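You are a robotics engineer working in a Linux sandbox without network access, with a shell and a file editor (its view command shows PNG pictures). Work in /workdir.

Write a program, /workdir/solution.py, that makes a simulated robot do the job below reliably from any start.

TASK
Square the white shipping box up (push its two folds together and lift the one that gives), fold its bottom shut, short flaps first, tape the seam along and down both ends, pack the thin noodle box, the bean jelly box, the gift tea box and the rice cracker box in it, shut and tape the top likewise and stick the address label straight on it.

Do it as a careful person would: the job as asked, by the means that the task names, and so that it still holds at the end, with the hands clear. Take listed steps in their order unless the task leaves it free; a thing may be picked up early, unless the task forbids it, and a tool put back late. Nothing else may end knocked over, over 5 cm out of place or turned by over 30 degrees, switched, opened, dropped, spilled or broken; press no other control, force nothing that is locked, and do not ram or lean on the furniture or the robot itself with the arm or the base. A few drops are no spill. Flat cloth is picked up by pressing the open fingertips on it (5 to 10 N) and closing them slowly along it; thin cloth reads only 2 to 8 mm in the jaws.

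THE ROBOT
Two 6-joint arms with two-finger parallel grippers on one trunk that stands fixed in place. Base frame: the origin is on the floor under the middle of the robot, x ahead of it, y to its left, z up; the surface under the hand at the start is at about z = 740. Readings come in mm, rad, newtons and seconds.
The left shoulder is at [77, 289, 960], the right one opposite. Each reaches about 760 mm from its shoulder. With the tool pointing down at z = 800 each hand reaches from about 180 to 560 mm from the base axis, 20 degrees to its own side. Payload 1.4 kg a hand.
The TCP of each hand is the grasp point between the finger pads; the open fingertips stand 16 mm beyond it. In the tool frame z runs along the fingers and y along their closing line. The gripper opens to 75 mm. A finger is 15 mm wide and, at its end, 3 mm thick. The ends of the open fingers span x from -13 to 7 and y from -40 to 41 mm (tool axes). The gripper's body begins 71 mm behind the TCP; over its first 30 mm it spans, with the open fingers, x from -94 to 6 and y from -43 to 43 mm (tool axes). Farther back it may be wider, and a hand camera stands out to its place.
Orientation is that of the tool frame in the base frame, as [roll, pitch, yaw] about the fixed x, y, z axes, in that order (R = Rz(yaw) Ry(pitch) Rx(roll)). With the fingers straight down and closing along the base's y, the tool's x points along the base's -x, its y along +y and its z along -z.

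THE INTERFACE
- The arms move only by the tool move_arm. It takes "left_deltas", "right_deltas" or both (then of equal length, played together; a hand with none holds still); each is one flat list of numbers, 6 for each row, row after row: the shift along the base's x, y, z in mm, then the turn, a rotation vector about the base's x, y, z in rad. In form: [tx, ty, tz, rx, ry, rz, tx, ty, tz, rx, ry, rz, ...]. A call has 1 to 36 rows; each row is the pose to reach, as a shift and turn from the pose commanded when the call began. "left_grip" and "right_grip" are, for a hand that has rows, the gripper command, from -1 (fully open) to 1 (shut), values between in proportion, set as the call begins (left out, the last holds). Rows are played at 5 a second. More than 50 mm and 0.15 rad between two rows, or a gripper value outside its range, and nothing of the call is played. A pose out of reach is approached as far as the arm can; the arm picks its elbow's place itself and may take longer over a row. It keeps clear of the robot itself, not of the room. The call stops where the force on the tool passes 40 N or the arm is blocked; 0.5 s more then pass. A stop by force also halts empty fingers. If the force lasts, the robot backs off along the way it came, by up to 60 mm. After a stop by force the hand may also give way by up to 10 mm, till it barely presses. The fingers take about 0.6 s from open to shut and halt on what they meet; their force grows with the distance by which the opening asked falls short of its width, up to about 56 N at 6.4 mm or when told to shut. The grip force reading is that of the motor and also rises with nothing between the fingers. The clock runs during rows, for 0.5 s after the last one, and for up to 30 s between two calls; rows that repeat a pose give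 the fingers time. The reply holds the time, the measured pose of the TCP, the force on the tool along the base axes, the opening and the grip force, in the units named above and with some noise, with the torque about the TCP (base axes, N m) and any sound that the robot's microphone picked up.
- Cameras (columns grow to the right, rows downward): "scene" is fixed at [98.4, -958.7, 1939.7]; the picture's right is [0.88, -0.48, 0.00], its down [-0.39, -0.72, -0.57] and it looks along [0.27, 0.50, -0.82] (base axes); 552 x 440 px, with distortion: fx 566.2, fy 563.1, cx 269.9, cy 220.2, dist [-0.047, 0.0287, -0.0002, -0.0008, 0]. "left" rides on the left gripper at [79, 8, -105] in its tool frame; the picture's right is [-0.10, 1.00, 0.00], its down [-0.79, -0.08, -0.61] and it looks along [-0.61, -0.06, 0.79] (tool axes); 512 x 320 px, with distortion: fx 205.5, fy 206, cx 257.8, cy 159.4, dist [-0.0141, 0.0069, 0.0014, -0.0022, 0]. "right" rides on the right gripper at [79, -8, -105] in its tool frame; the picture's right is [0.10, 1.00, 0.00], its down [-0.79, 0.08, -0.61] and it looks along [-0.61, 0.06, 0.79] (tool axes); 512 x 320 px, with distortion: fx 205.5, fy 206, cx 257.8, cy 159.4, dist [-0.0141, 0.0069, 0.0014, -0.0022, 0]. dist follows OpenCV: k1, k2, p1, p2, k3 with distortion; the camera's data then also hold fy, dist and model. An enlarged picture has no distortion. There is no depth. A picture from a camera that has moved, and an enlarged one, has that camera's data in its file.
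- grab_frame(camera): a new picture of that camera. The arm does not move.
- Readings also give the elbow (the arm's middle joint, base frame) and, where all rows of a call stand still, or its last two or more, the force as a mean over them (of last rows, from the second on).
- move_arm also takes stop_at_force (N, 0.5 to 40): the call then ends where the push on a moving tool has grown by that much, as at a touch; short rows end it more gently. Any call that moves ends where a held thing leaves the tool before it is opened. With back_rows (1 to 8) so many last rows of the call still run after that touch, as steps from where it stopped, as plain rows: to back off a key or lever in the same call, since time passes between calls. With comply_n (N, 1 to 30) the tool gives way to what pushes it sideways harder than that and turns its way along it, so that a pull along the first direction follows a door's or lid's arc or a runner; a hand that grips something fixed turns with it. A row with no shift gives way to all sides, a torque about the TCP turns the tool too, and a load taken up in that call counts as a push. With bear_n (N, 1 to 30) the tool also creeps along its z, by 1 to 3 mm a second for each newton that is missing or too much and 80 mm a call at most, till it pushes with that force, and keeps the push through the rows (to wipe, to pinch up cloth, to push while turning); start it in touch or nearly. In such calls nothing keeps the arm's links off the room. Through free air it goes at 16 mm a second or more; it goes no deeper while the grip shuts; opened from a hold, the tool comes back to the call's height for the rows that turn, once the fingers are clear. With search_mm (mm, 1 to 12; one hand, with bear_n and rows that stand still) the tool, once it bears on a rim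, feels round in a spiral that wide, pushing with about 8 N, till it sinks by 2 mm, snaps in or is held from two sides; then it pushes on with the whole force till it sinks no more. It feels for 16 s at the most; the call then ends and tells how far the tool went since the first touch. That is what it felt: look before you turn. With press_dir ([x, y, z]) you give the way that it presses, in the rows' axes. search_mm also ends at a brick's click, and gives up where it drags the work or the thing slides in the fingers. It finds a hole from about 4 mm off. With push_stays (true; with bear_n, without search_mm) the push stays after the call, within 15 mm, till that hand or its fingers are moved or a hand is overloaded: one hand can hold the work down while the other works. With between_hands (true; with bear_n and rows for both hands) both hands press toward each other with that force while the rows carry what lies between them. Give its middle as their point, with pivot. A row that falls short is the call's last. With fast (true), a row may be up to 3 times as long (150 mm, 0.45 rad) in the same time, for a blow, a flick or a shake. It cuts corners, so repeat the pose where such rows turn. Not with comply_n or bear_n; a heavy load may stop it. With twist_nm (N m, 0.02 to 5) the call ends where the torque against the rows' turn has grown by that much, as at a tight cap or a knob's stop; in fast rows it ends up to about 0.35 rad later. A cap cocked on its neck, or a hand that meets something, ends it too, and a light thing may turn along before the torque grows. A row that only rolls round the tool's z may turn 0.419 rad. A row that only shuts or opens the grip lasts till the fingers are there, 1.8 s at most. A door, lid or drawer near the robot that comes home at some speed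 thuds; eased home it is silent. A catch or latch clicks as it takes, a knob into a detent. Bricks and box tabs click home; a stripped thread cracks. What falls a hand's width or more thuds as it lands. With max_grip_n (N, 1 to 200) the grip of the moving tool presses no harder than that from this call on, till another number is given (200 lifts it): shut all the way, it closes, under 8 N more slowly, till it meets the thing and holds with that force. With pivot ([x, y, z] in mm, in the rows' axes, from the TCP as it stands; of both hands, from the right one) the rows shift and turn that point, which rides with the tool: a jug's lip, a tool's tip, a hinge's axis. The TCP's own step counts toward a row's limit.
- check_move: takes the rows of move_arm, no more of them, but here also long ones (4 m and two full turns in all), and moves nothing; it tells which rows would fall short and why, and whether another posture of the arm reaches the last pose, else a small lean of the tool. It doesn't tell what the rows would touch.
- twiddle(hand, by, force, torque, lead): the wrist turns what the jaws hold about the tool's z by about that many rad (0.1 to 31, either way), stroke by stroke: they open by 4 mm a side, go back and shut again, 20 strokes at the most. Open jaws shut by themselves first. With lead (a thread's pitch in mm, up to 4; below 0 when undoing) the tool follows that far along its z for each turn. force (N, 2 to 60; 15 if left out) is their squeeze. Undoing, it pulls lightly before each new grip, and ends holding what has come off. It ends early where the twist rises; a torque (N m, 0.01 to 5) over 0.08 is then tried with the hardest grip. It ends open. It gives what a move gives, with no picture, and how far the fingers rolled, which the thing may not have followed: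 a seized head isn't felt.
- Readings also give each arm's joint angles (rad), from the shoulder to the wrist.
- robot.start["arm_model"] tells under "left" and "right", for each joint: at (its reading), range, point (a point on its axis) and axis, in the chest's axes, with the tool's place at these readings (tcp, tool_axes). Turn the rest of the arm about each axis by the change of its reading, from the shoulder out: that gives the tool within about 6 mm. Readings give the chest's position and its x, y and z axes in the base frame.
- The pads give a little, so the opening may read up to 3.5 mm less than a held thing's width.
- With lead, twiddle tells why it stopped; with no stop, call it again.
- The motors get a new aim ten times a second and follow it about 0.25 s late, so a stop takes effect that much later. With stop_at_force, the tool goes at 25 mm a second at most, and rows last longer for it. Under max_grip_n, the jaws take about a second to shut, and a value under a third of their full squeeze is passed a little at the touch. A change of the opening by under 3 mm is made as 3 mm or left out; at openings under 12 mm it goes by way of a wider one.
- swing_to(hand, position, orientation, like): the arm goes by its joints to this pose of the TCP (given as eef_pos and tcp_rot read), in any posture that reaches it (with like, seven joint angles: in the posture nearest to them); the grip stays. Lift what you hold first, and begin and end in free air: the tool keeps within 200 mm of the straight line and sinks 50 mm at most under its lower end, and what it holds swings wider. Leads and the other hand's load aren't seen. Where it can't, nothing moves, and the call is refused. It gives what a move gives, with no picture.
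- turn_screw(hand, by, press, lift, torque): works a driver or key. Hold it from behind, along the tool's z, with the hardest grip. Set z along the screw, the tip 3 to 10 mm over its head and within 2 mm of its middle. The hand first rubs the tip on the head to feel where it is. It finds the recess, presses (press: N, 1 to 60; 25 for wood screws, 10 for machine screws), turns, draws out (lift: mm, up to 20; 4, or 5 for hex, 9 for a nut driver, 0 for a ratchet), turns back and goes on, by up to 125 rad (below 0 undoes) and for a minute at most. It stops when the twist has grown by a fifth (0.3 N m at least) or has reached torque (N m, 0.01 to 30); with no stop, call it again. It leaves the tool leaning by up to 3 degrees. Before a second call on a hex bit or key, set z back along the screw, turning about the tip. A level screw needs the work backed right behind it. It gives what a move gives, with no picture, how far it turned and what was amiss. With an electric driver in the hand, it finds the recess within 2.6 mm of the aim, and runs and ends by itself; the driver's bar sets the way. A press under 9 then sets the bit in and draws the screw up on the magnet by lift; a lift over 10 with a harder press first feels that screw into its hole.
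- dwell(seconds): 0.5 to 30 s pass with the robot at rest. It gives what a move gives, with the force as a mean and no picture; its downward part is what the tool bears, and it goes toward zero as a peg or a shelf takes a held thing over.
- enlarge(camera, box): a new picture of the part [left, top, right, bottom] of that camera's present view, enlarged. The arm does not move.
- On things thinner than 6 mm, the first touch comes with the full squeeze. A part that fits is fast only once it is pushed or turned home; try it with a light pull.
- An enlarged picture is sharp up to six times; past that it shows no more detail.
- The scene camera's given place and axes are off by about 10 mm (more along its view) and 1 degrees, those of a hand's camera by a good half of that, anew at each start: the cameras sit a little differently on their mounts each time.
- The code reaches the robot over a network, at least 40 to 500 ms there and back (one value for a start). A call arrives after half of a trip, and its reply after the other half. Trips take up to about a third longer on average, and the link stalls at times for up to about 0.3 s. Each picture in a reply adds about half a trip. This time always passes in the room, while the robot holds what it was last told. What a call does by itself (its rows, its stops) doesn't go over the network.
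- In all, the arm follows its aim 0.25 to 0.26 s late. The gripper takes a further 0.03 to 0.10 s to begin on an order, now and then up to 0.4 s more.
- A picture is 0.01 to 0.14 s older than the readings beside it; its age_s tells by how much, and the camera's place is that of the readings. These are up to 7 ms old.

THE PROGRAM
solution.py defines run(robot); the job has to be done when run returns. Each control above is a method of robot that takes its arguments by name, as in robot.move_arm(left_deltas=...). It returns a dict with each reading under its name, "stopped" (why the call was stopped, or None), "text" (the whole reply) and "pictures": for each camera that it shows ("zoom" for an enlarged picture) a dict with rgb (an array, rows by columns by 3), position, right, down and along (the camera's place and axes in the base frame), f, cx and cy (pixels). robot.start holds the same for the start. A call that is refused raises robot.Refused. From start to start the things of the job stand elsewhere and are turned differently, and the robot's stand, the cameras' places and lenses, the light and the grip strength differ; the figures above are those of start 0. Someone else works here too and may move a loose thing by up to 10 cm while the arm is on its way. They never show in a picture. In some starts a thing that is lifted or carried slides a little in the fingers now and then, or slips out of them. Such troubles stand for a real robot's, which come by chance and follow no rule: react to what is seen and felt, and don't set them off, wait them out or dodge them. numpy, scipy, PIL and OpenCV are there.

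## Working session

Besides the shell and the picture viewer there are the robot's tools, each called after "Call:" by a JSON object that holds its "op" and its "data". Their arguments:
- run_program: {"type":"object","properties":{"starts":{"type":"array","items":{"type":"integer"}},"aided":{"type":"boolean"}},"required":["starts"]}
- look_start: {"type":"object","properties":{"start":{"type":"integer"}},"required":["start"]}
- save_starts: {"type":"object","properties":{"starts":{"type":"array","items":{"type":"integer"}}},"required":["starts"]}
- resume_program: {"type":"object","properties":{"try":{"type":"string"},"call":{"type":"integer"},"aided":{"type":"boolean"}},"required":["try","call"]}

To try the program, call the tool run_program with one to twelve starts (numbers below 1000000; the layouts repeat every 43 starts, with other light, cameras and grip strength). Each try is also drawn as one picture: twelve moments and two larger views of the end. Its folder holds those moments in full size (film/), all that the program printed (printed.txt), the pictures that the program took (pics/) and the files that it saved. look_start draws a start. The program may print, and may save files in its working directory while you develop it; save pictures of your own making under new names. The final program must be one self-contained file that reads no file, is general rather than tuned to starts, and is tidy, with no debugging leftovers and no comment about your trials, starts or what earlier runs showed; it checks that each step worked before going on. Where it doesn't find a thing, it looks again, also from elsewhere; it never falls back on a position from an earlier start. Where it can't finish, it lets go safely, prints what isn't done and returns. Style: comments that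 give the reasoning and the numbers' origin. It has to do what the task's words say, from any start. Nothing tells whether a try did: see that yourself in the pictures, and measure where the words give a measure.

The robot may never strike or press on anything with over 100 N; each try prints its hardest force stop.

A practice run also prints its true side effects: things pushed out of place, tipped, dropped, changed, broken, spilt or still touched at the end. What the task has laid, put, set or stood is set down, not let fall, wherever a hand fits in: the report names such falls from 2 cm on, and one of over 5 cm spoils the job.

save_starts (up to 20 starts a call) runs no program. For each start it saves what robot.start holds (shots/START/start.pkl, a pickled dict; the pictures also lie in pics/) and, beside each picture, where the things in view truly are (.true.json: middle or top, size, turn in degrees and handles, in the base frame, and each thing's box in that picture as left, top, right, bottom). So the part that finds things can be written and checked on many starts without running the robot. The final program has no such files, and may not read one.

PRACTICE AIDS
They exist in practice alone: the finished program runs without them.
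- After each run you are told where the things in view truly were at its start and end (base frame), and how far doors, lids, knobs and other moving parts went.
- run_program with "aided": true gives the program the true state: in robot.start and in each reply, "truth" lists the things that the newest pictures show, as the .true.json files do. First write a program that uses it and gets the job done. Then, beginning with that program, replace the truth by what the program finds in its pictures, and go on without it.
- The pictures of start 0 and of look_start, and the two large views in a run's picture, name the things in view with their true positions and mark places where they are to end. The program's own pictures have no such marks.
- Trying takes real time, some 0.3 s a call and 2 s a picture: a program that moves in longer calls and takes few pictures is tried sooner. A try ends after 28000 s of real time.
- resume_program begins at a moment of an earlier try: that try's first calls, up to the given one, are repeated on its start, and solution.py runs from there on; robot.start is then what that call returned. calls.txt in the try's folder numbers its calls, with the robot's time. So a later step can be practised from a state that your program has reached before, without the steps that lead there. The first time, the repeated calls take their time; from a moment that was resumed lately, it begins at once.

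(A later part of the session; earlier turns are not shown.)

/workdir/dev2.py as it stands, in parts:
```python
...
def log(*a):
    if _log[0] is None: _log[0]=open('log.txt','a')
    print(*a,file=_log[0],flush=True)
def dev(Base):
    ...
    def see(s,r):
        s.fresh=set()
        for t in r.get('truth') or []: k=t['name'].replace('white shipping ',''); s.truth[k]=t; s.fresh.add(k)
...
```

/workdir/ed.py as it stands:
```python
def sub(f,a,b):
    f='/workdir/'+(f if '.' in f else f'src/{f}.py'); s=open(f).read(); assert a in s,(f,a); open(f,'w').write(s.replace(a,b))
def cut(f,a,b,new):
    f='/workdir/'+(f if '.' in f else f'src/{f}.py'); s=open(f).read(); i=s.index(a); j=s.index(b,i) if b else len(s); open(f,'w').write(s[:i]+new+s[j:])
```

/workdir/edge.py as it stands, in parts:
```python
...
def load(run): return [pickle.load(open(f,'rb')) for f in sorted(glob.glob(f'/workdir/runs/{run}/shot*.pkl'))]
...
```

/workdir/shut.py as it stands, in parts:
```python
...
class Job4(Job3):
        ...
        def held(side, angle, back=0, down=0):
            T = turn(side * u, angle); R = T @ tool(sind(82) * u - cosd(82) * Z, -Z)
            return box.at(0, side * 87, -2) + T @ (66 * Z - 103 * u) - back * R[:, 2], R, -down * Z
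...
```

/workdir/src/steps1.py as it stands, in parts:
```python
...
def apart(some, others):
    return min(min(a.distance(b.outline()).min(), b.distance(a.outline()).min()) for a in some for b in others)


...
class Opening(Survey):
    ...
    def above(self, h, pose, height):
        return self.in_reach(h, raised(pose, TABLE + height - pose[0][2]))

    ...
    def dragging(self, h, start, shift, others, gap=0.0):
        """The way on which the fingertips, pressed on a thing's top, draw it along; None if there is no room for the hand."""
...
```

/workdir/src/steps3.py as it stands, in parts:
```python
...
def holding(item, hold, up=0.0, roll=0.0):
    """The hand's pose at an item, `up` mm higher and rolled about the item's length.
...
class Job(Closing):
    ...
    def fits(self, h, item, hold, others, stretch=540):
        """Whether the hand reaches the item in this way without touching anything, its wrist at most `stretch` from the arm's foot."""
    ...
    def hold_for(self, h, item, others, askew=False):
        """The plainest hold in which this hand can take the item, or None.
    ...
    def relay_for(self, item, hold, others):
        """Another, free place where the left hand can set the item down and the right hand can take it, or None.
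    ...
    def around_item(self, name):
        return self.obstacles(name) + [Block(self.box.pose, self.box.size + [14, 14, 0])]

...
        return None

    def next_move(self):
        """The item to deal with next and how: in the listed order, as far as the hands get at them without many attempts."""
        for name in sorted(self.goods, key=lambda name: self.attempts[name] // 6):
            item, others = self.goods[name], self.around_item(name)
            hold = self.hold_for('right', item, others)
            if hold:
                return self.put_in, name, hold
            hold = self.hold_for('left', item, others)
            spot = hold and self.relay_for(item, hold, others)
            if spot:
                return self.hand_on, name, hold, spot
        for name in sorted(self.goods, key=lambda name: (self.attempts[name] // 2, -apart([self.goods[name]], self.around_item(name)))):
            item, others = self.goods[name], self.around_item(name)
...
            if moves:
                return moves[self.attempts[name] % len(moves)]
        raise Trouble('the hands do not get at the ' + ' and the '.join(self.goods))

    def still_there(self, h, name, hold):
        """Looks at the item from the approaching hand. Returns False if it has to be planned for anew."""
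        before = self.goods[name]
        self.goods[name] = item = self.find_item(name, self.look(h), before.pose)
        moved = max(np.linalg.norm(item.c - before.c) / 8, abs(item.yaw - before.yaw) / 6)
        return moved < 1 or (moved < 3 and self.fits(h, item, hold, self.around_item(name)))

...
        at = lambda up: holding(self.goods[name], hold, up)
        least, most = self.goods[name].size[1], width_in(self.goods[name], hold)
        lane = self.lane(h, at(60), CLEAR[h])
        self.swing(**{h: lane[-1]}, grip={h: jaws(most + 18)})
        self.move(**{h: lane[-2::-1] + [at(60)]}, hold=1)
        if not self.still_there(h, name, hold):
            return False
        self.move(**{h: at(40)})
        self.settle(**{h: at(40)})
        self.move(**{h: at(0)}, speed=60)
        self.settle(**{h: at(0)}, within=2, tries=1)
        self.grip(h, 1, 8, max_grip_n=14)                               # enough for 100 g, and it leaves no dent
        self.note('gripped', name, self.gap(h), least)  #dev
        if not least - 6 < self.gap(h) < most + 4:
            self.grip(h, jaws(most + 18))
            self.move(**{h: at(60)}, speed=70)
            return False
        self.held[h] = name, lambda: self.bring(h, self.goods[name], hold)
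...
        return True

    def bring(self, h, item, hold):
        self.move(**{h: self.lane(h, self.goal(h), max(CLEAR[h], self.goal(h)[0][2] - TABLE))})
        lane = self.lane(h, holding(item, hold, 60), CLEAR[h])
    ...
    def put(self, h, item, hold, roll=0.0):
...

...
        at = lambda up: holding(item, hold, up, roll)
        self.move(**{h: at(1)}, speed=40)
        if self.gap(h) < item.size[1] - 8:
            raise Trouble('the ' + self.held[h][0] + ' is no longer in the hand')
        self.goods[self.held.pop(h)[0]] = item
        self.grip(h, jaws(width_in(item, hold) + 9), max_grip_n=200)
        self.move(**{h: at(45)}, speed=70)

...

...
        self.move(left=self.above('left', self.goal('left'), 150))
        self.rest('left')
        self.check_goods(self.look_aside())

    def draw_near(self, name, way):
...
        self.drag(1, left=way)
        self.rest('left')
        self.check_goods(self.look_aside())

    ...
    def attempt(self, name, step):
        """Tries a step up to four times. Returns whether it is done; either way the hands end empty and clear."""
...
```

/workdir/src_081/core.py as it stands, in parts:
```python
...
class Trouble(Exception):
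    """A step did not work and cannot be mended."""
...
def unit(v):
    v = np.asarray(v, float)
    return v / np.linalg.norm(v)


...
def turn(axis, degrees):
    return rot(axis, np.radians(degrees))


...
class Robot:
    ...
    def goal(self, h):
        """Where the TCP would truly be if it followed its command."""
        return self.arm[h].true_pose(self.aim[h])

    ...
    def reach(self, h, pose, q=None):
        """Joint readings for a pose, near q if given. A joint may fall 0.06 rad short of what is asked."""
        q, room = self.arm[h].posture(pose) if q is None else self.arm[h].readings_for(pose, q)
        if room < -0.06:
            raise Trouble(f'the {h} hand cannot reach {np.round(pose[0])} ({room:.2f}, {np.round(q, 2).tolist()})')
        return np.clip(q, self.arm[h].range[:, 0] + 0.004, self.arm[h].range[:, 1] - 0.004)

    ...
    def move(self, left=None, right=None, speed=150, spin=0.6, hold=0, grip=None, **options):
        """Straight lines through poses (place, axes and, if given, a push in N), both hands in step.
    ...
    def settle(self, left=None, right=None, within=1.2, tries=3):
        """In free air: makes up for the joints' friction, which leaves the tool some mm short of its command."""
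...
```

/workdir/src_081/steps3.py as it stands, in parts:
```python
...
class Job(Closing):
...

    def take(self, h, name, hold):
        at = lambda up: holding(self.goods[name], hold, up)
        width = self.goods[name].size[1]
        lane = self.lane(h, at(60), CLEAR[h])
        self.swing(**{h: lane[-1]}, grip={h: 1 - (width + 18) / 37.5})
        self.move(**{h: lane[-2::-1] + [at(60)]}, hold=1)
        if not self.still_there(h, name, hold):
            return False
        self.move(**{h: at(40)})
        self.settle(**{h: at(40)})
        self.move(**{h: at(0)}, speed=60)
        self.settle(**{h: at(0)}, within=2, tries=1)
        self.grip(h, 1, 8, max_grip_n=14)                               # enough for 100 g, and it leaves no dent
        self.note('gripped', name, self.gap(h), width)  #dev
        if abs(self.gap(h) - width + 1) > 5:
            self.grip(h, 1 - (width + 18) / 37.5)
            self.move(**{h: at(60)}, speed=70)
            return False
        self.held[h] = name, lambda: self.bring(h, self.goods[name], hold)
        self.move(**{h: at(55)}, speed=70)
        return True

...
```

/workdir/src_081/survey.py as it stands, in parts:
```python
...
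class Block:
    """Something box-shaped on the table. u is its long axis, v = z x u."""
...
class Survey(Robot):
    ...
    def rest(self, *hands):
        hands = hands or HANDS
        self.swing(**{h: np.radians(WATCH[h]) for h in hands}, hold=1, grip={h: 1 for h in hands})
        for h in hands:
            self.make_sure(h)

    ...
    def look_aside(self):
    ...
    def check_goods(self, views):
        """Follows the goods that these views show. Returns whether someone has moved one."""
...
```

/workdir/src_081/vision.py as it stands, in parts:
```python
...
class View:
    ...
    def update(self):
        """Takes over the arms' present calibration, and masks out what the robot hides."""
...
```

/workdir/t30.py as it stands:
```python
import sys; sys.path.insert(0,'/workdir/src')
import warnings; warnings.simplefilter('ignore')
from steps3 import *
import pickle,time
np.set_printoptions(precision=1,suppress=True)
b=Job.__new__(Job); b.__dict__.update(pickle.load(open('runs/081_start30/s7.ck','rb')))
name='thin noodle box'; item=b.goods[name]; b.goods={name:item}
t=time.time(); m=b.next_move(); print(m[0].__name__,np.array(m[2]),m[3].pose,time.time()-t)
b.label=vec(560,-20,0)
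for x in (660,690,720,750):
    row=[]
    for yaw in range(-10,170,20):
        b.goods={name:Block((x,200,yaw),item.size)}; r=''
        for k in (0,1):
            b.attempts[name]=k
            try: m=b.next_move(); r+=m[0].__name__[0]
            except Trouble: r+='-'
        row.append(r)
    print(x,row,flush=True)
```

```bash
cd /workdir && d=$(ls -d runs/*_start30 | tail -1); echo $d; grep -av "^   ang" $d/log.txt | cut -c1-220
```

```text
runs/084_start30
[551 1030s] box
[554 1030s]    find the carton (array([ 433.6, -263.2,  -90.7,    0. ]), 199, 292, 86)
[554 1030s] hand_on thin noodle box (1, np.float64(44.0), np.float64(-14.0), np.float64(-22.0), np.float64(-14.0)) [413. -15.   0.]
[556 1037s] take:131 l [712.3 135.7 819.4] e=[ 0.1 -1.3  4.5]
[558 1037s]    find the thin noodle box (array([720.4, 143.6,  33.2,   0. ]), 40, 40, 28)
[559 1039s] take:134 l [709.2 135.9 798.4] e=[0.4 0.  3.5]
[564 1043s] take:136 l [709.9 134.8 761.4] e=[ 1.1 -1.1  6.5]
[567 1048s] gripped thin noodle box 53.4 48.0
[568 1050s] take:145 l [698.9 139.  789.8] e=[ -9.3   3.  -19.5]
FAILED Trouble('stopped in row 4 (left hand): the held thing left the tool; the commanded pose is now the measured one') attempt:374 pack:237 hand_on:169 bring:149 move:360 play:291 break_off:304
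[570 1052s] end
[578 1063s] box
[581 1063s]    find the carton (array([ 433. , -262.5,  -90.7,    0. ]), 196, 292, 85)
[584 1076s] colour inside 0.0
[597 1094s]    find the thin noodle box (array([689.6, 133.2,   6.2,   0. ]), 187, 207, 114)
[597 1094s] box
[600 1094s]    find the carton (array([ 433.6, -262.9,  -90.7,    0. ]), 197, 292, 85)
[600 1094s] hand_on thin noodle box (1, np.float64(44.0), np.float64(-14.0), np.float64(-0.0), np.float64(-12.0)) [413. -15.   0.]
[602 1102s] take:131 l [678.4 131.4 819.1] e=[ 0.7 -0.4  4.2]
[604 1102s]    find the thin noodle box (array([684.9, 131. ,   6. ,   0. ]), 39, 39, 27)
[605 1104s] take:134 l [674.2 130.3 797.8] e=[1.2 0.5 3. ]
[610 1109s] take:136 l [672.7 128.8 758.7] e=[-0.3 -1.   3.9]
[613 1113s] gripped thin noodle box 51.3 48.0
[614 1115s] take:145 l [661.7 133.  788.7] e=[-10.6   3.  -20.6]
[616 1117s] bring:149 l [662.5 132.5 837.7] e=[ -9.8   2.5 -20.6]
[619 1120s] bring:152 l [393.6 -10.6 819.6] e=[-7.1  4.3 -5.9]
[621 1122s] put:157 l [395.1  -9.8 772.7] e=[-5.7  5.  -6.8]
[626 1127s] put:159 l [401.7 -16.8 761.2] e=[ 0.6 -1.7  5.3]
[629 1130s] put:164 l [399.7 -13.8 795.6] e=[-1.3  1.2 -4.2]
[632 1135s] box
[635 1135s]    find the carton (array([ 433.5, -262.6,  -90.7,    0. ]), 188, 292, 83)
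[635 1135s] put_in thin noodle box (1, np.float64(0.0), np.float64(0.0), np.float64(0.0), np.float64(0.0))
[637 1142s] take:131 r [413.7 -15.1 811. ] e=[ 0.7 -0.3  3. ]
[639 1142s]    find the thin noodle box (array([418.2, -15.7,  -0.9,   0. ]), 56, 56, 39)
[640 1144s] take:134 r [418.5 -13.6 791.4] e=[0.1 1.9 3.3]
[644 1148s] take:136 r [418.2 -15.3 751. ] e=[-0.3  0.3  3. ]
[647 1153s] gripped thin noodle box 47.1 48.0
[648 1154s] take:145 r [415.2 -18.  792.2] e=[ -2.9  -2.1 -10.8]
[654 1164s] put:157 r [ 400.2 -264.   821.8] e=[ 0.2 -1.7 -2.3]
[659 1168s] put:159 r [ 401.2 -262.4  799.4] e=[ 1.  -0.1 -0.6]
[662 1172s] put:164 r [ 400.2 -262.9  840.6] e=[ 0.2 -0.6 -3.4]
[664 1174s] packed thin noodle box
      true [([387, -265, 801], 89, 0), ([454, -266, 762], -90, 0), ([386, -265, 767], -91, 0), ([452, -262, 797], -91, 0)]
True
```

```bash
cd /workdir && python3 - <<'E'
from ed import *
cut('steps3','    def next_move(','    def still_there','''    def nearer(self, item, hold, others):
        """A place 70 mm nearer to the middle of the left arm's reach to which the item can slide freely, or None."""
        for aside in (0, 25, -25, 50, -50):
            shift = turn(Z, aside) @ unit(vec(400, 250, TABLE) - item.c)
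            spots = [Block(item.pose + by * shift, item.size) for by in (25, 50, 70)]
            if apart(spots, others) > min(8, apart([item], others)) and all(self.fits('left', spot, hold, others, 578) for spot in spots):
                return spots[-1]
        return None

    def next_move(self):
        """The item to deal with next and how: in the listed order, as far as the hands get at them without many attempts."""
        for name in sorted(self.goods, key=lambda name: self.attempts[name] // 6):
            item, others = self.goods[name], self.around_item(name)
            hold = self.hold_for('right', item, others)
            if hold:
                return self.put_in, name, hold
            hold = self.hold_for('left', item, others)
            spot = hold and self.relay_for(item, hold, others)
            if spot:
                return self.hand_on, name, hold, spot
        for name in sorted(self.goods, key=lambda name: (self.attempts[name] // 2, -apart([self.goods[name]], self.around_item(name)))):
            item, others = self.goods[name], self.around_item(name)
            hold = self.hold_for('left', item, others, askew=True)
            spot = hold and self.nearer(item, hold, others)
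            way = self.dragging('left', item.at(0), 70 * unit(vec(400, 250, TABLE) - item.c), others)
            moves = list(filter(None, (spot and (self.tug, name, hold, spot), way and (self.draw_near, name, way))))
            if moves:
                return moves[self.attempts[name] % len(moves)]
        raise Trouble('the hands do not get at the ' + ' and the '.join(self.goods))

''')
sub('steps3','> 20 + abs(hold[3]):','> 20:')
sub('steps3','''        self.held[h] = name, lambda: self.bring(h, self.goods[name], hold)
        self.move(**{h: at(55)}, speed=70)
        return True

    def bring(self, h, item, hold):
''','''        self.held[h] = name, lambda: self.bring(h, self.goods[name], hold)
        self.move(**{h: at(lift)}, speed=70)
        return True

    def bring(self, h, item, hold):
''')
sub('steps3','def take(self, h, name, hold):','def take(self, h, name, hold, lift=55):')
sub('steps3','''        self.move(**{h: at(1)}, speed=40)
        if self.gap(h) < item.size[1] - 8:''','''        self.let_go(h, item, hold, roll)

    def let_go(self, h, item, hold, roll=0.0):
        at = lambda up: holding(item, hold, up, roll)
        self.move(**{h: at(1)}, speed=40)
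        if self.gap(h) < item.size[1] - 8:''')
sub('steps3','''        at = lambda up: holding(item, hold, up, roll)
        self.move(**{h: at(25)}, speed=100)
        self.settle(**{h: at(25)})
''','''        self.move(**{h: holding(item, hold, 25, roll)}, speed=100)
        self.settle(**{h: holding(item, hold, 25, roll)})
''')
sub('steps3','''    def draw_near(self, name, way):
        """Draws an item that no hand can grip toward the middle of the left arm's reach."""
''','''    def tug(self, name, hold, spot):
        """A hold askew is too weak to carry the item, so it stays on the table while the left hand draws it nearer."""
        if self.take('left', name, hold, lift=3):
            self.let_go('left', spot, hold)
        self.move(left=self.above('left', self.goal('left'), 150))
        self.rest('left')
        self.check_goods(self.look_aside())

    def draw_near(self, name, way):
        """Draws an item that no hand can grip nearer by its top."""
''')
E
sed -n '/def put(/,/def hand_on/p' src/steps3.py; python3 - <<'E'
import re
s=open('/workdir/t30.py').read()
s=s.replace("{'hand_on':'H','draw_near':'d','put_in':'P'}[m[0].__name__] if not(m[0].__name__=='hand_on' and m[2][3]) else 's'","m[0].__name__[0]")
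open('/workdir/t30.py','w').write(s)
E
time python3 t30.py
```

```text
    def put(self, h, item, hold, roll=0.0):
        self.move(**{h: holding(item, hold, 25, roll)}, speed=100)
        self.settle(**{h: holding(item, hold, 25, roll)})
        self.let_go(h, item, hold, roll)

    def let_go(self, h, item, hold, roll=0.0):
        at = lambda up: holding(item, hold, up, roll)
        self.move(**{h: at(1)}, speed=40)
        if self.gap(h) < item.size[1] - 8:
            raise Trouble('the ' + self.held[h][0] + ' is no longer in the hand')
        self.goods[self.held.pop(h)[0]] = item
        self.grip(h, jaws(width_in(item, hold) + 9), max_grip_n=200)
        self.move(**{h: at(45)}, speed=70)

    def hand_on(self, name, hold, spot):
tug [  1.  44. -14. -12. -14.] [658.7 166.6  34.1] 0.11542487144470215
660 ['hh', 'hh', 'hh', 'hh', 'td', 'td', 'hh', 'hh', 'hh']
690 ['hh', 'hh', 'hh', 'td', 'td', 'td', 'td', 'hh', 'hh']
720 ['td', 'td', 'td', 'td', 'dd', 'dd', 'td', 'td', 'td']
750 ['td', 'td', 'td', 'dd', 'dd', 'dd', 'dd', 'td', 'td']
real	0m8.988s
user	0m9.078s
sys	0m0.044s
```

```bash
cd /workdir && cat > solution.py <<'E'
import sys; sys.path.insert(0,'/workdir')
from dev2 import *
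def run(robot):
    b=dev(Job)(robot,'/workdir/runs/081_start30/s7.ck')
    b.now.update(robot.start); b.see(robot.start); b.calls=539
    name='thin noodle box'; item=b.goods[name]; b.goods={name:item}; b.stacks={1:77.,-1:47.}
    b.trace=('take','let_go')
    log(b.attempt('pack',b.pack))
E
grep -a "crack_open\|at_folds" runs/081_start23/moves.txt | head -12 | cut -c1-260; echo; for n in 22 24 25 27; do grep -a "crack_open:33[3]\|crack_open:34[3-6]" runs/081_start$n/moves.txt | head -4 | cut -c1-200; echo; done; grep -a "flat\|crease\|span" runs/081_start23/log.txt | head -12 | cut -c1-200
```

```text
85 177.9 at_folds:322 l tip=[411.  -96.7 842.8] d=[ 1.1 -1.7  5.3] F=[ 0.1 -0.1  2.5] g=0.0 r tip=[ 401.5 -530.2  836.3] d=[ 0.1 -0.   2.2] F=[-2.   1.1  0.4] g=0.0 
86 179.3 at_folds:323 l tip=[410.8 -95.3 763.8] d=[ 0.9 -0.   3.8] F=[ 1.7 -0.8  1.2] g=0.0 r tip=[ 403.7 -531.4  762.2] d=[ 1.7 -1.7  1.3] F=[-3.9  2.5  0.9] g=0.0 
87 180.8 crack_open:333 l tip=[405.1 -90.  740.2] d=[ 2.8 -3.7 14.8] F=[-7.3  7.2  9.1] g=0.0 r tip=[ 403.1 -532.   741.9] d=[ 1.9 -2.2  6.6] F=[ 1.9 -3.3  3.2] g=0.0 
88 182.2 crack_open:337 r tip=[ 399.1 -527.3  744.9] d=[-1.8 -0.5 -5.3] F=[-5.6  3.8  0.9] g=0.0 
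89 183.2 crack_open:337 r tip=[ 399.5 -528.   751.9] d=[-1.9 -1.2 -2.8] F=[-1.1  0.6 -2.2] g=0.0 
90 184.2 crack_open:337 r tip=[ 399.4 -527.8  751.4] d=[-1.7 -1.1 -2.2] F=[ 0.9 -1.7 -0.8] g=0.0 
91 185.1 crack_open:337 r tip=[ 399.7 -528.1  751.3] d=[-1.6 -1.1 -1.5] F=[ 1.  -0.6  0.8] g=0.0 
92 186.1 crack_open:337 r tip=[ 399.7 -528.1  751.3] d=[-1.5 -1.1 -0.8] F=[ 0.7 -1.8  0.2] g=0.0 
93 187.0 crack_open:337 r tip=[ 399.7 -528.1  751.3] d=[-1.3 -1.3 -0.2] F=[ 0.7 -1.2 -0.5] g=0.0 
94 188.0 crack_open:337 r tip=[ 399.  -527.5  750.3] d=[-1.5 -0.9 -0.1] F=[ 1.  -1.2 -0.4] g=0.0 
95 190.5 crack_open:343 l tip=[408.5 -97.5 744.1] d=[ 8.2 19.4 18.7] F=[ 0.3 -0.6 -0.7] g=0.0 stopped in row 8 (left hand): the force on the tool passed its limit at 40 N (the readings are from after the stop); the commanded pose is now the measured one
109 214.5 at_folds:322 l tip=[409.3 -93.7 841.4] d=[-0.3  0.8  4. ] F=[-1.2  3.6  1.9] g=0.0 r tip=[ 402.2 -528.5  836. ] d=[1.1 0.1 2.8] F=[ 0.6 -0.3 -0.2] g=0.0 

91 192.6 crack_open:333 l tip=[407.4 -92.3 741. ] d=[ 4.3 -1.7 11.8] F=[ 2.  -1.   3.3] g=0.0 r tip=[ 402.6 -531.7  742.2] d=[-0.4  0.5  6.8] F=[-0.4  0.6  2.2] g=0.0 
94 197.0 crack_open:343 l tip=[ 409.  -112.1  740.7] d=[ 6.6 10.3 12.2] F=[-8.1 11.3  6.4] g=0.0 
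95 198.3 crack_open:345 l tip=[ 409.9 -112.5  742.2] d=[ 6.8 14.9  2.9] F=[1.7 3.5 3.1] g=0.0 r tip=[ 400.2 -519.7  753.8] d=[  1.8 -18.9  -4.2] F=[-5.9  2.9  1.1] g=0.0 
96 199.8 crack_open:346 l tip=[ 399.3 -151.6  752.4] d=[-0.9  2.2 -1. ] F=[-1.1  2.   1.2] g=0.0 r tip=[ 392.6 -470.4  767.1] d=[ 1.  -2.3  1.3] F=[-1.2  1.2  0.2] g=0.0 

86 194.4 crack_open:333 l tip=[ 420.4 -128.2  739.1] d=[ 1.9 -4.  12.4] F=[-1.8  3.3  4.5] g=0.0 r tip=[ 426.6 -567.4  741.5] d=[ 0.9 -1.   6.3] F=[-0.5  1.3  2.2] g=0.0 
95 206.1 crack_open:343 l tip=[ 427.3 -147.   739.2] d=[ 8.7  8.3 13.4] F=[-1.2  7.1  4.8] g=0.0 
96 207.6 crack_open:345 l tip=[ 425.8 -150.   739.5] d=[10.5 11.   0.6] F=[-1.1  2.7  2.6] g=0.0 r tip=[ 427.8 -561.2  748.5] d=[  5.  -26.7  -0.3] F=[  7.4 -12.   -2.2] g=0.0 
97 209.3 crack_open:346 l tip=[ 425.  -152.   741.2] d=[ 15.4  35.  -15.6] F=[-1.3  9.6  3.9] g=0.0 r tip=[ 428.1 -558.5  750.5] d=[  9.5 -56.3 -14.2] F=[  3.1 -11.7  -1.7] g=0.0 

96 230.9 crack_open:333 l tip=[390.1 -88.  738.8] d=[ 1.6 -2.5  9.4] F=[-8.1  6.9  5.3] g=0.0 r tip=[ 398.1 -528.6  742.1] d=[ 1.1 -1.2  6.3] F=[-0.7 -1.5  2.8] g=0.0 
100 237.4 crack_open:343 l tip=[ 393.4 -106.6  739.8] d=[ 5.3 10.3 10.5] F=[-2.7  6.7  4.9] g=0.0 
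101 239.0 crack_open:345 l tip=[ 396.1 -110.5  740.4] d=[ 7.6 10.1  1.5] F=[ 3.8 -0.1  1.6] g=0.0 r tip=[ 395.6 -519.3  751.3] d=[  4.3 -23.7  -5.3] F=[ 4.3 -9.4 -0.1] g=0.0 
102 240.8 crack_open:346 l tip=[ 396.2 -111.8  740.6] d=[  8.6  31.6 -11.9] F=[3.  6.6 2.3] g=0.0 r tip=[ 395.5 -518.   752.1] d=[ 10.1 -51.9 -15.2] F=[  1.8 -10.5  -0.5] g=0.0 

92 182.4 crack_open:333 l tip=[ 433.7 -136.   739.5] d=[ 2.  -3.8 12.2] F=[-3.2  3.4  5.4] g=0.0 r tip=[ 429.8 -576.5  741.7] d=[ 0.1 -1.9  5.8] F=[ 1.  -1.1  2.2] g=0.0 
96 187.3 crack_open:343 l tip=[ 438.4 -151.6  739.3] d=[ 7.3 11.8 13.9] F=[-3.4  7.9  3.9] g=0.0 
97 188.5 crack_open:345 l tip=[ 437.2 -153.3  740.1] d=[10.7 16.1  1.8] F=[1.4 2.5 4.1] g=0.0 r tip=[ 427.7 -566.5  750.3] d=[  1.  -26.2  -4.3] F=[ 1.4 -7.9  0.5] g=0.0 
98 189.9 crack_open:346 l tip=[ 436.4 -154.8  740.7] d=[ 16.4  40.4 -12.9] F=[-0.6 10.9  3.9] g=0.0 r tip=[ 430.  -565.   753.3] d=[  7.8 -57.3  -9.9] F=[ 1.5 -9.7 -0.6] g=0.0 

[76 155s]    find the flat carton (array([ 402.3, -201.8,  -88.2,    0. ]), 199, 202, 138)
[76 155s] flat [ 402.3 -201.8  -88.2] [ 400. -235.  -90.]
[83 172s]    find the flat carton (array([ 406.6, -227.9,  -91.1,    0. ]), 183, 187, 127)
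[83 172s] flat [ 406.6 -227.9  -91.1] [ 400. -235.  -90.]
[94 188s] crease 750.43 6 0.15
[107 208s]    find the flat carton (array([ 406.6, -227. ,  -91.1,    0. ]), 184, 187, 128)
[107 208s] flat [ 406.6 -227.   -91.1] [ 400. -235.  -90.]
[113 220s] crease 750.28 1 -0.36
[126 240s]    find the flat carton (array([ 406.7, -223.8,  -91. ,    0. ]), 183, 187, 126)
[126 240s] flat [ 406.7 -223.8  -91. ] [ 400. -235.  -90.]
[133 252s] crease 750.49 2 -0.1
[146 272s]    find the flat carton (array([ 406.2, -222. ,  -90.9,    0. ]), 182, 188, 125)
```

Call:
{"op": "resume_program", "data": {"try": "081_start30", "call": 539, "aided": true}}

```text
start 30: the program ran to its end; ended at 1157 s after 114 calls; force stops 0; side effects: none; picture: runs/085_start30/film.png
truly, at the start (base frame, mm): white shipping box middle [419.0, -234.0, 742.0], turned -72.0 degrees; thin noodle box middle [712.0, 140.0, 754.0], turned -147.0 degrees; white shipping box inside top [377.0, -248.0, 828.0], turned -72.0 degrees; bean jelly box middle [491.0, -43.0, 755.0], turned 10.0 degrees; gift tea box middle [528.0, 63.0, 760.0], turned -2.0 degrees; rice cracker box middle [405.0, 92.0, 760.0], turned 128.0 degrees; address label middle [675.0, -4.0, 815.0], turned -118.0 degrees; white shipping box left bottom flap middle [323.0, -229.0, 749.0], turned to 0.0 degrees (shut 90.0, open 0.0); white shipping box front bottom flap middle [330.0, -263.0, 742.0], turned to 0.0 degrees (shut 90.0, open 0.0); white shipping box left wall middle [408.0, -200.0, 749.0], turned to 2.0 degrees (shut 90.0, open 0.0); white shipping box left top flap middle [494.0, -172.0, 749.0], turned to 0.0 degrees (shut 90.0, open 0.0); white shipping box back bottom flap middle [384.0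, -425.0, 752.0], turned to 0.0 degrees (shut 90.0, open 0.0); white shipping box front top flap middle [508.0, -204.0, 742.0], turned to 0.0 degrees (shut 90.0, open 0.0); white shipping box back wall middle [473.0, -395.0, 752.0], turned to 178.0 degrees (shut 90.0, open 0.0); white shipping box back top flap middle [562.0, -366.0, 752.0], turned to 0.0 degrees (shut 90.0, open 0.0)
truly, at the end (base frame, mm): white shipping box middle [332.0, -264.0, 792.0], turned 89.0 degrees; thin noodle box middle [386.0, -261.0, 801.0], turned -91.0 degrees; bean jelly box middle [453.0, -266.0, 762.0], turned -91.0 degrees; gift tea box middle [386.0, -265.0, 767.0], turned -91.0 degrees; rice cracker box middle [452.0, -262.0, 797.0], turned -91.0 degrees; address label middle [675.0, -4.0, 815.0], turned -118.0 degrees; white shipping box left top flap middle [416.0, -387.0, 882.0], turned to -0.0 degrees (shut 90.0, open 0.0); blue tape gun middle [313.0, -731.0, 769.0], turned 6.0 degrees; white shipping box left wall middle [416.0, -387.0, 792.0], turned to 89.6 degrees (shut 90.0, open 0.0); white shipping box front top flap middle [332.0, -264.0, 886.0], turned to 0.6 degrees (shut 90.0, open 0.0); white shipping box back top flap middle [506.0, -266.0, 886.0], turned to -1.5 degrees (shut 90.0, open 0.0); white shipping box left bottom flap middle [417.0, -344.0, 746.0], turned to 89.9 degrees (shut 90.0, open 0.0); white shipping box back wall middle [505.0, -266.0, 792.0], turned to 90.4 degrees (shut 90.0, open 0.0)
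truly, parts that move: white shipping box left bottom flap turns from 90 (shut) to 0 (open) degrees: 0 at the start, 0 to 89.9 on the way, 89.9 at the end; white shipping box front bottom flap turns from 90 (shut) to 0 (open) degrees: 0 at the start, 0 to 90.1 on the way, 90.1 at the end; white shipping box left wall turns from 90 (shut) to 0 (open) degrees: 2 at the start, 2 to 89.6 on the way, 89.6 at the end; white shipping box left top flap turns from 90 (shut) to 0 (open) degrees: 0 at the start, 0 to 0 on the way, -0 at the end; white shipping box back bottom flap turns from 90 (shut) to 0 (open) degrees: 0 at the start, 0 to 90.2 on the way, 90.1 at the end; white shipping box front top flap turns from 90 (shut) to 0 (open) degrees: 0 at the start, 0 to 0.6 on the way, 0.6 at the end; white shipping box back wall turns from 90 (shut) to 0 (open) degrees: 178 at the start, 90.4 to 178 on the way, 90.4 at the end; white shipping box back top flap turns from 90 (shut) to 0 (open) degrees: 0 at the start, -1.5 to 0 on the way, -1.5 at the end
```

```bash
cd /workdir && d=$(ls -d runs/*_start30 | tail -1); echo $d; grep -av "^   ang" $d/log.txt | cut -c1-200
```

```text
runs/085_start30
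[551 1030s] box
[554 1030s]    find the carton (array([ 433.6, -263.4,  -90.7,    0. ]), 191, 292, 82)
[554 1030s] tug thin noodle box (1, np.float64(44.0), np.float64(-14.0), np.float64(-22.0), np.float64(-14.0)) [657.1 165.9  33.3]
[556 1037s] take:140 l [713.  135.  820.6] e=[ 0.9 -1.3  5.7]
[558 1037s]    find the thin noodle box (array([719.7, 143.6,  33.3,   0. ]), 39, 39, 27)
[559 1038s] take:143 l [711.  135.6 806.2] e=[ 2.7 -0.3 11.2]
[564 1043s] take:145 l [708.6 134.  760. ] e=[ 0.5 -1.9  5.1]
[567 1048s] gripped thin noodle box 53.8 48.0
[568 1049s] take:154 l [710.1 135.9 759.1] e=[ 1.9 -0.1  1.2]
[570 1052s] let_go:171 l [652.5 153.4 763.8] e=[ 6.7 -4.6  7.5]
[573 1055s] let_go:176 l [643.3 156.9 794.2] e=[-2.  -1.3 -5.6]
[588 1078s]    MOVED [('thin noodle box', array([657.1, 165.9,  33.3]), array([674.9, 155.6,  10.1]))]
[588 1078s] box
[591 1078s]    find the carton (array([ 433.6, -262.9,  -90.6,    0. ]), 196, 292, 85)
[591 1078s] hand_on thin noodle box (1, np.float64(44.0), np.float64(-7.0), np.float64(-0.0), np.float64(0.0)) [413. -15.   0.]
[593 1085s] take:140 l [675.4 155.4 816.6] e=[ 0.5 -0.2  5.1]
[595 1085s]    find the thin noodle box (array([671.1, 153.6,   9.9,   0. ]), 36, 36, 25)
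[596 1087s] take:143 l [671.8 154.2 795.3] e=[0.7 0.6 3.8]
[599 1089s] take:145 l [672.1 152.9 754.4] e=[ 1.  -0.7  2.9]
[602 1094s] gripped thin noodle box 49.7 48.0
[603 1095s] take:154 l [660.5 155.5 788.3] e=[ -9.9   1.7 -17.7]
[612 1106s] let_go:171 l [411.4 -13.2 755.4] e=[-1.6  1.7  3. ]
[615 1110s] let_go:176 l [411.4 -14.2 793. ] e=[-1.6  0.8 -3.4]
[618 1115s] box
[621 1115s]    find the carton (array([ 433.5, -262.8,  -90.6,    0. ]), 202, 292, 88)
[621 1115s] put_in thin noodle box (1, np.float64(0.0), np.float64(0.0), np.float64(0.0), np.float64(0.0))
[623 1123s] take:140 r [414.8 -16.2 810.5] e=[ 1.7 -1.4  2.5]
[625 1123s]    find the thin noodle box (array([416.3, -11.6,  -0.6,   0. ]), 56, 56, 39)
[626 1124s] take:143 r [418.  -13.3 790.2] e=[ 1.6 -1.8  2.2]
[631 1128s] take:145 r [417.3 -11.5 751.3] e=[ 0.8 -0.1  3.3]
[634 1133s] gripped thin noodle box 47.4 48.0
[635 1135s] take:154 r [412.8 -13.4 793. ] e=[ -3.4  -1.7 -10.1]
[645 1149s] let_go:171 r [ 401.4 -262.2  801.8] e=[1.2 0.2 1.8]
[648 1152s] let_go:176 r [ 398.2 -262.6  841. ] e=[-1.8 -0.1 -3.1]
[650 1154s] packed thin noodle box
      true [([386, -261, 801], -91, 0), ([453, -266, 762], -91, 0), ([386, -265, 767], -91, 0), ([452, -262, 797], -91, 0)]
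True
```

```bash
cd /workdir; python3 - <<'E'
import glob,pickle,warnings,sys
warnings.simplefilter('ignore'); sys.path.insert(0,'/workdir/src')
import numpy as np
from steps3 import *
np.set_printoptions(precision=0,suppress=True)
seen={}
for f in sorted(glob.glob('runs/0[78]*_start*/s0.ck')):
    n=int(f.split('_start')[1].split('/')[0])%43
    try: d=pickle.load(open(f,'rb'))
    except Exception as e: continue
    seen[n]=d
for n in sorted(seen): d=seen[n]; print(n,'flat',d['flat'],'edge',d['edge'],'gun',d['gun'],'label',d['label'])
E
ls runs/081_start26/; ls shots
```

```text
0 flat [ 400. -203. -100.] edge 252.0 gun [ 451. -656.    2.] label [591. -15.  23.]
1 flat [428. -71. -91.] edge 246.0 gun [ 454. -501.    9.] label [567. 144.  -1.]
2 flat [ 350. -239.  -80.] edge 210.0 gun [ 437. -626.    4.] label [553.  -7.  13.]
3 flat [ 354. -129.  -86.] edge 204.0 gun [ 465. -493.   30.] label [520.  90. -20.]
4 flat [ 442. -239.  -78.] edge 291.0 gun [ 517. -593.   21.] label [663. -59.  16.]
5 flat [ 446. -213.  -92.] edge 318.0 gun [ 573. -688.   12.] label [655.   8. -26.]
6 flat [ 433. -126.  -85.] edge 261.0 gun [ 490. -529.   -9.] label [599. 104.  -6.]
7 flat [ 471. -306.  -68.] edge 270.0 gun [ 536. -693.   29.] label [628. -19.   0.]
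8 flat [ 436. -253. -108.] edge 249.0 gun [ 523. -679.    5.] label [554.  57. -17.]
9 flat [ 408. -274.  -59.] edge 258.0 gun [ 532. -658.   -3.] label [574.  28. -31.]
10 flat [ 345. -161.  -61.] edge 159.0 gun [ 429. -631.   21.] label [509.  47.  -8.]
11 flat [ 297. -115.  -90.] edge 153.0 gun [ 429. -569.   -1.] label [505.  36.  11.]
12 flat [ 410. -112.  -89.] edge 219.0 gun [ 461. -530.    9.] label [499. 100.  13.]
13 flat [ 384. -204. -109.] edge 201.0 gun [ 419. -601.   -2.] label [518.  40.  13.]
14 flat [ 462. -240.  -72.] edge 297.0 gun [ 521. -664.    2.] label [667. -12.  28.]
15 flat [ 372. -116.  -72.] edge 264.0 gun [ 461. -494.    3.] label [636.  61.  24.]
16 flat [475. -59. -90.] edge 303.0 gun [ 502. -553.   -6.] label [656. 145. -20.]
17 flat [ 442. -164.  -90.] edge 261.0 gun [ 477. -593.   10.] label [575.  50.   0.]
18 flat [ 414.  -84. -101.] edge 207.0 gun [ 437. -542.   28.] label [556. 115.   0.]
19 flat [ 488. -167.  -84.] edge 255.0 gun [ 486. -633.   29.] label [601.  36.   3.]
20 flat [ 383. -164.  -90.] edge 204.0 gun [ 418. -593.   10.] label [520.  52.  -0.]
21 flat [ 461. -208. -101.] edge 297.0 gun [ 614. -601.   -1.] label [652. -13.  30.]
22 flat [ 465. -108. -108.] edge 267.0 gun [ 544. -511.   -6.] label [592. 135.  10.]
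23 flat [ 403. -203.  -88.] edge 228.0 gun [ 450. -633.   12.] label [532.  15.   2.]
24 flat [ 410. -221.  -82.] edge 216.0 gun [ 412. -609.   10.] label [567. -47.  18.]
25 flat [325. -77. -97.] edge 168.0 gun [ 371. -534.   -4.] label [463. 155.  12.]
27 flat [ 449. -233.  -85.] edge 264.0 gun [ 460. -718.   -8.] label [598. -20.   9.]
28 flat [ 382. -114.  -90.] edge 204.0 gun [ 414. -543.   10.] label [519.  98.  -0.]
29 flat [ 322. -179.  -79.] edge 201.0 gun [ 405. -553.   -7.] label [550.  63.   3.]
30 flat [ 434. -232.  -71.] edge 318.0 gun [ 585. -671.   17.] label [690.  -2. -27.]
calls.txt
film
film.png
log.txt
moves.txt
pics
printed.txt
shot000.pkl
shot001.pkl
shot002.pkl
shot003.pkl
shot004.pkl
shot005.pkl
shot006.pkl
shot007.pkl
shot008.pkl
shot009.pkl
shot010.pkl
shot011.pkl
shot012.pkl
shot013.pkl
shot014.pkl
shot015.pkl
shot016.pkl
shot017.pkl
shot018.pkl
shot019.pkl
shot020.pkl
shot021.pkl
shot022.pkl
shot023.pkl
shot024.pkl
shot025.pkl
shot026.pkl
shot027.pkl
shot028.pkl
shot029.pkl
shot030.pkl
shot031.pkl
shot032.pkl
shot033.pkl
shot034.pkl
shot035.pkl
shot036.pkl
shot037.pkl
shot038.pkl
shot039.pkl
shot040.pkl
shot041.pkl
shot042.pkl
shot043.pkl
shot044.pkl
shot045.pkl
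shot046.pkl
shot047.pkl
shot048.pkl
shot049.pkl
shot050.pkl
shot051.pkl
shot052.pkl
shot053.pkl
shot054.pkl
shot055.pkl
shot056.pkl
shot057.pkl
shot058.pkl
shot059.pkl
shot060.pkl
shot061.pkl
shot062.pkl
shot063.pkl
shot064.pkl
shot065.pkl
shot066.pkl
shot067.pkl
shot068.pkl
shot069.pkl
shot070.pkl
shot071.pkl
shot072.pkl
shot073.pkl
shot074.pkl
shot075.pkl
shot076.pkl
shot077.pkl
shot078.pkl
shot079.pkl
shot080.pkl
shot081.pkl
shot082.pkl
shot083.pkl
shot084.pkl
shot085.pkl
shot086.pkl
shot087.pkl
shot088.pkl
shot089.pkl
shot090.pkl
shot091.pkl
shot092.pkl
shot093.pkl
shot094.pkl
shot095.pkl
shot096.pkl
shot097.pkl
shot098.pkl
shot099.pkl
shot100.pkl
shot101.pkl
shot102.pkl
shot103.pkl
shot104.pkl
shot105.pkl
shot106.pkl
shot107.pkl
shot108.pkl
shot109.pkl
shot110.pkl
shot111.pkl
shot112.pkl
shot113.pkl
shot114.pkl
shot115.pkl
shot116.pkl
shot117.pkl
shot118.pkl
shot119.pkl
shot120.pkl
shot121.pkl
shot122.pkl
shot123.pkl
shot124.pkl
shot125.pkl
shot126.pkl
shot127.pkl
shot128.pkl
shot129.pkl
shot130.pkl
shot131.pkl
shot132.pkl
shot133.pkl
shot134.pkl
shot135.pkl
shot136.pkl
shot137.pkl
shot138.pkl
shot139.pkl
shot140.pkl
shot141.pkl
shot142.pkl
shot143.pkl
shot144.pkl
shot145.pkl
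shot146.pkl
shot147.pkl
shot148.pkl
shot149.pkl
shot150.pkl
shot151.pkl
shot152.pkl
shot153.pkl
shot154.pkl
shot155.pkl
shot156.pkl
shot157.pkl
shot158.pkl
shot159.pkl
shot160.pkl
shot161.pkl
shot162.pkl
shot163.pkl
shot164.pkl
shot165.pkl
shot166.pkl
shot167.pkl
shot168.pkl
shot169.pkl
shot170.pkl
shot171.pkl
shot172.pkl
shot173.pkl
shot174.pkl
shot175.pkl
shot176.pkl
shot177.pkl
shot178.pkl
shot179.pkl
shot180.pkl
shot181.pkl
shot182.pkl
shot183.pkl
shot184.pkl
shot185.pkl
shot186.pkl
shot187.pkl
shot188.pkl
shot189.pkl
shot190.pkl
shot191.pkl
shot192.pkl
shot193.pkl
shot194.pkl
shot195.pkl
shot196.pkl
shot197.pkl
shot198.pkl
shot199.pkl
shot200.pkl
shot201.pkl
shot202.pkl
shot203.pkl
shot204.pkl
shot205.pkl
shot206.pkl
shot207.pkl
shot208.pkl
shot209.pkl
shot210.pkl
shot211.pkl
shot212.pkl
shot213.pkl
shot214.pkl
shot215.pkl
shot216.pkl
shot217.pkl
shot218.pkl
shot219.pkl
shot220.pkl
shot221.pkl
shot222.pkl
shot223.pkl
shot224.pkl
shot225.pkl
shot226.pkl
shot227.pkl
shot228.pkl
shot229.pkl
shot230.pkl
shot231.pkl
shot232.pkl
shot233.pkl
shot234.pkl
shot235.pkl
shot236.pkl
shot237.pkl
shot238.pkl
shot239.pkl
shot240.pkl
shot241.pkl
shot242.pkl
shot243.pkl
shot244.pkl
shot245.pkl
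shot246.pkl
shot247.pkl
shot248.pkl
shot249.pkl
shot250.pkl
shot251.pkl
shot252.pkl
shot253.pkl
shot254.pkl
shot255.pkl
shot256.pkl
shot257.pkl
shot258.pkl
shot259.pkl
shot260.pkl
shot261.pkl
shot262.pkl
shot263.pkl
shot264.pkl
shot265.pkl
shot266.pkl
shot267.pkl
shot268.pkl
shot269.pkl
shot270.pkl
shot271.pkl
shot272.pkl
shot273.pkl
shot274.pkl
shot275.pkl
shot276.pkl
shot277.pkl
shot278.pkl
shot279.pkl
shot280.pkl
shot281.pkl
shot282.pkl
shot283.pkl
shot284.pkl
shot285.pkl
shot286.pkl
shot287.pkl
shot288.pkl
shot289.pkl
shot290.pkl
shot291.pkl
shot292.pkl
shot293.pkl
shot294.pkl
shot295.pkl
shot296.pkl
shot297.pkl
shot298.pkl
shot299.pkl
shot300.pkl
shot301.pkl
shot302.pkl
shot303.pkl
shot304.pkl
shot305.pkl
shot306.pkl
shot307.pkl
shot308.pkl
shot309.pkl
shot310.pkl
shot311.pkl
shot312.pkl
shot313.pkl
shot314.pkl
shot315.pkl
shot316.pkl
shot317.pkl
shot318.pkl
shot319.pkl
solution.py
0
1
10
11
12
13
14
15
16
17
18
19
2
3
4
5
6
7
8
9
```

Call:
{"op": "look_start", "data": {"start": 26}}

```text
clock: 0.0
left_eef_pos: [312.2, 116.5, 959.3]
left_tcp_rot: [-3.136, -0.003, 3.14]
left_ft_force: [0.5, -0.4, -0.4]
left_ft_torque: [-0.01, -0.02, -0.02]
left_finger_gap: 75.1
left_finger_force: 0.2
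left_joint angles: [0.552, 0.293, 0.0, 1.569, 1.278, 1.566, 0.55]
left_elbow: [141.9, 249.2, 1213.2]
right_eef_pos: [356.4, -172.9, 957.9]
right_tcp_rot: [3.133, 0.007, 3.141]
right_ft_force: [0.1, 0.2, 0.4]
right_ft_torque: [0.03, -0.01, 0.01]
right_finger_gap: 75.1
right_finger_force: 0.0
right_joint angles: [0.354, 0.344, 0.0, 1.506, 1.281, 1.566, 0.353]
right_elbow: [162.0, -262.2, 1209.0]
chest position: [-0.1, 0.0, 960.1]
chest axes: [[1.0, 0.0, 0.0], [0.0, 1.0, 0.0], [0.0, 0.0, 1.0]]
pictures: runs/086_start26/pics/000_scene.png, runs/086_start26/pics/000_right.png, runs/086_start26/pics/000_left.png
```

View /workdir/runs/086_start26/pics/000_scene.png

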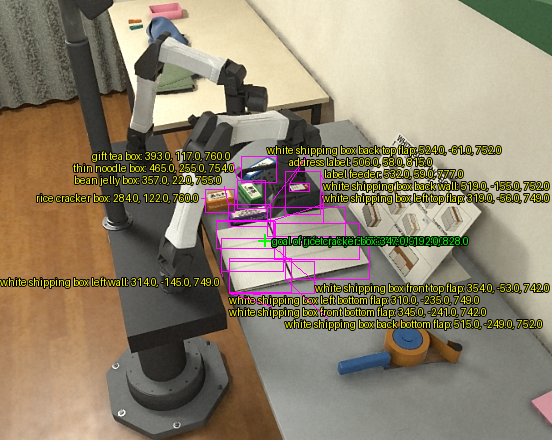

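Call:
{"op": "save_starts", "data": {"starts": [20,21,22,23,24,25,26,27,28,29,30]}}

```text
shots/20: start.pkl, pics/000_scene.true.json, pics/000_right.true.json, pics/000_left.true.json
shots/21: start.pkl, pics/000_scene.true.json, pics/000_right.true.json, pics/000_left.true.json
shots/22: start.pkl, pics/000_scene.true.json, pics/000_right.true.json, pics/000_left.true.json
shots/23: start.pkl, pics/000_scene.true.json, pics/000_right.true.json, pics/000_left.true.json
shots/24: start.pkl, pics/000_scene.true.json, pics/000_right.true.json, pics/000_left.true.json
shots/25: start.pkl, pics/000_scene.true.json, pics/000_right.true.json, pics/000_left.true.json
shots/26: start.pkl, pics/000_scene.true.json, pics/000_right.true.json, pics/000_left.true.json
shots/27: start.pkl, pics/000_scene.true.json, pics/000_right.true.json, pics/000_left.true.json
shots/28: start.pkl, pics/000_scene.true.json, pics/000_right.true.json, pics/000_left.true.json
shots/29: start.pkl, pics/000_scene.true.json, pics/000_right.true.json, pics/000_left.true.json
shots/30: start.pkl, pics/000_scene.true.json, pics/000_right.true.json, pics/000_left.true.json
```

```bash
cd /workdir && cat ofl.py | head -40; cat surv.py | head -30
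```

```text
"""offline helpers for src modules"""
import sys,pickle,glob; sys.path.insert(0,'/workdir/src')
from vision import *
np.set_printoptions(precision=1,suppress=True,linewidth=220)
def start(n): return pickle.load(open(f'/workdir/shots/{n}/start.pkl','rb'))
def mkarms(S): return {h:Arm(S['arm_model'][h],np.array(S['chest position'])) for h in HANDS}
def mkview(pic,h,st,arms): return View(pic,h,arms,{k:np.array(st[k+'_joint angles'])[Arm.JOINTS] for k in HANDS},{k:st[k+'_finger_gap'] for k in HANDS})
def shots(run): return [pickle.load(open(f,'rb')) for f in sorted(glob.glob(f'/workdir/runs/{run}/shot*.pkl'))]
def draw(view,items=(),k=1,tag=''):
    im=np.uint8(np.clip(view.rgb,0,255))[...,::-1].copy(); im[~view.clear]=im[~view.clear]*0.6+[0,0,50]
    im=cv2.resize(im,None,fx=k,fy=k,interpolation=cv2.INTER_CUBIC)
    for shape,pose in items:
        px,n,seen=view.outline(*shape.at(pose))
        for p in px[seen]: cv2.circle(im,tuple(np.int32(((p+.5)*k-.5)*4)),4,(0,0,255),-1,cv2.LINE_AA,2)
    im=im[::-1,::-1].copy(); cv2.putText(im,tag,(3,14),0,0.5,(0,255,255),1); return im
def sheet(ims,cols=3,name='a'):
    ims=list(ims)
    while len(ims)%cols: ims.append(ims[0]*0)
    cv2.imwrite(f'/workdir/v/{name}.png',np.vstack([np.hstack(ims[i:i+cols]) for i in range(0,len(ims),cols)]))
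def views_of(run,idx):
    P=shots(run); arms=mkarms(pickle.load(open(f'/workdir/runs/{run}/s0.ck','rb'))['now'] if 0 else start(0)); V=[]
    ck=sorted(glob.glob(f'/workdir/runs/{run}/*.ck'))[0]; import steps3; arms=pickle.load(open(ck,'rb'))['arm']
    for i in idx:
        p=P[i]
        for h in HANDS: arms[h].error=p['error'][h]; arms[h].load=p['load'][h]
        V.append(mkview(p,p['cam'],p['state'],arms))
    return V
from ofl import *
from survey import *
import time
from multiprocessing import Pool
def align(pairs):
    a,b=np.array([p[0] for p in pairs]),np.array([p[1] for p in pairs]); a0,b0=a.mean(0),b.mean(0); A,B=a-a0,b-b0
    th=np.degrees(np.arctan2((A[:,0]*B[:,1]-A[:,1]*B[:,0]).sum(),(A*B).sum())); R=turn(Z,th)[:2,:2]
    return lambda p:(R@(np.array(p[:2])-a0)+b0),th
def one(run):
    n=int(run.split('start')[1]); C=shots(run)[:26]
    class R: start=start(n)
    b=Survey(R); V=[mkview(c,c['cam'],c['state'],b.arm) for c in C]; t=time.time()
    b.rest=lambda *a:None; b.look=lambda:V[:2]; b.tour=lambda:V[2:]
    b.survey(); T=C[-1]['truth']
    F={'blue tape gun':b.gun,'address label':b.label,**b.goods}
    f,th=align([(T[k]['centre'][:2],m.pose[:2]) for k,m in F.items() if m]+[(T['box']['centre'][:2],b.flat[:2])]*3)
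    ag=[sum(Match(FLAT,[v],b.flat,spread=(1,1,.3),reaches=(2.5,)).share>.6 for v in V if v.hand==h) for h in HANDS]
    s=f"{n} t={time.time()-t:.0f} ag={ag} edge={b.edge} th={th:.1f} flat {b.flat[:2]-f(T['box']['centre'])} {b.flat[2]-th-T['box']['yaw']:.1f}"
    for k,m in F.items(): s+=f"\n    {k[:9]:9s} "+(f"{m.pose[:2]-f(T[k]['centre'])} {wrap(m.pose[2]-th-T[k]['yaw']-90*(k[0]=='a'),180):5.1f} {m.hits}/{m.seen}" if m else 'NONE')
    try:
        full=pickle.load(open(f'/tmp/full{n}.pkl','rb'))
        for h in HANDS: e=b.arm[h].error-full[h]; s+=f"\n    d {np.degrees(e[:8])} {e[8:14]} {np.degrees(e[14:])}"
    except FileNotFoundError: pass
    pickle.dump(dict(error={h:b.arm[h].error for h in HANDS},flat=b.flat,edge=b.edge,**{k:m.pose for k,m in F.items() if m}),open(f'/workdir/runs/{run}/survey.pkl','wb'))
    return s
if __name__=='__main__':
    for s in Pool(2).imap(one,[r.split('/')[-1] for r in sorted(glob.glob('/workdir/runs/'+sys.argv[1]+'*'))]): print(s.replace('\n    ',' | ') if len(sys.argv)>2 else s)
```

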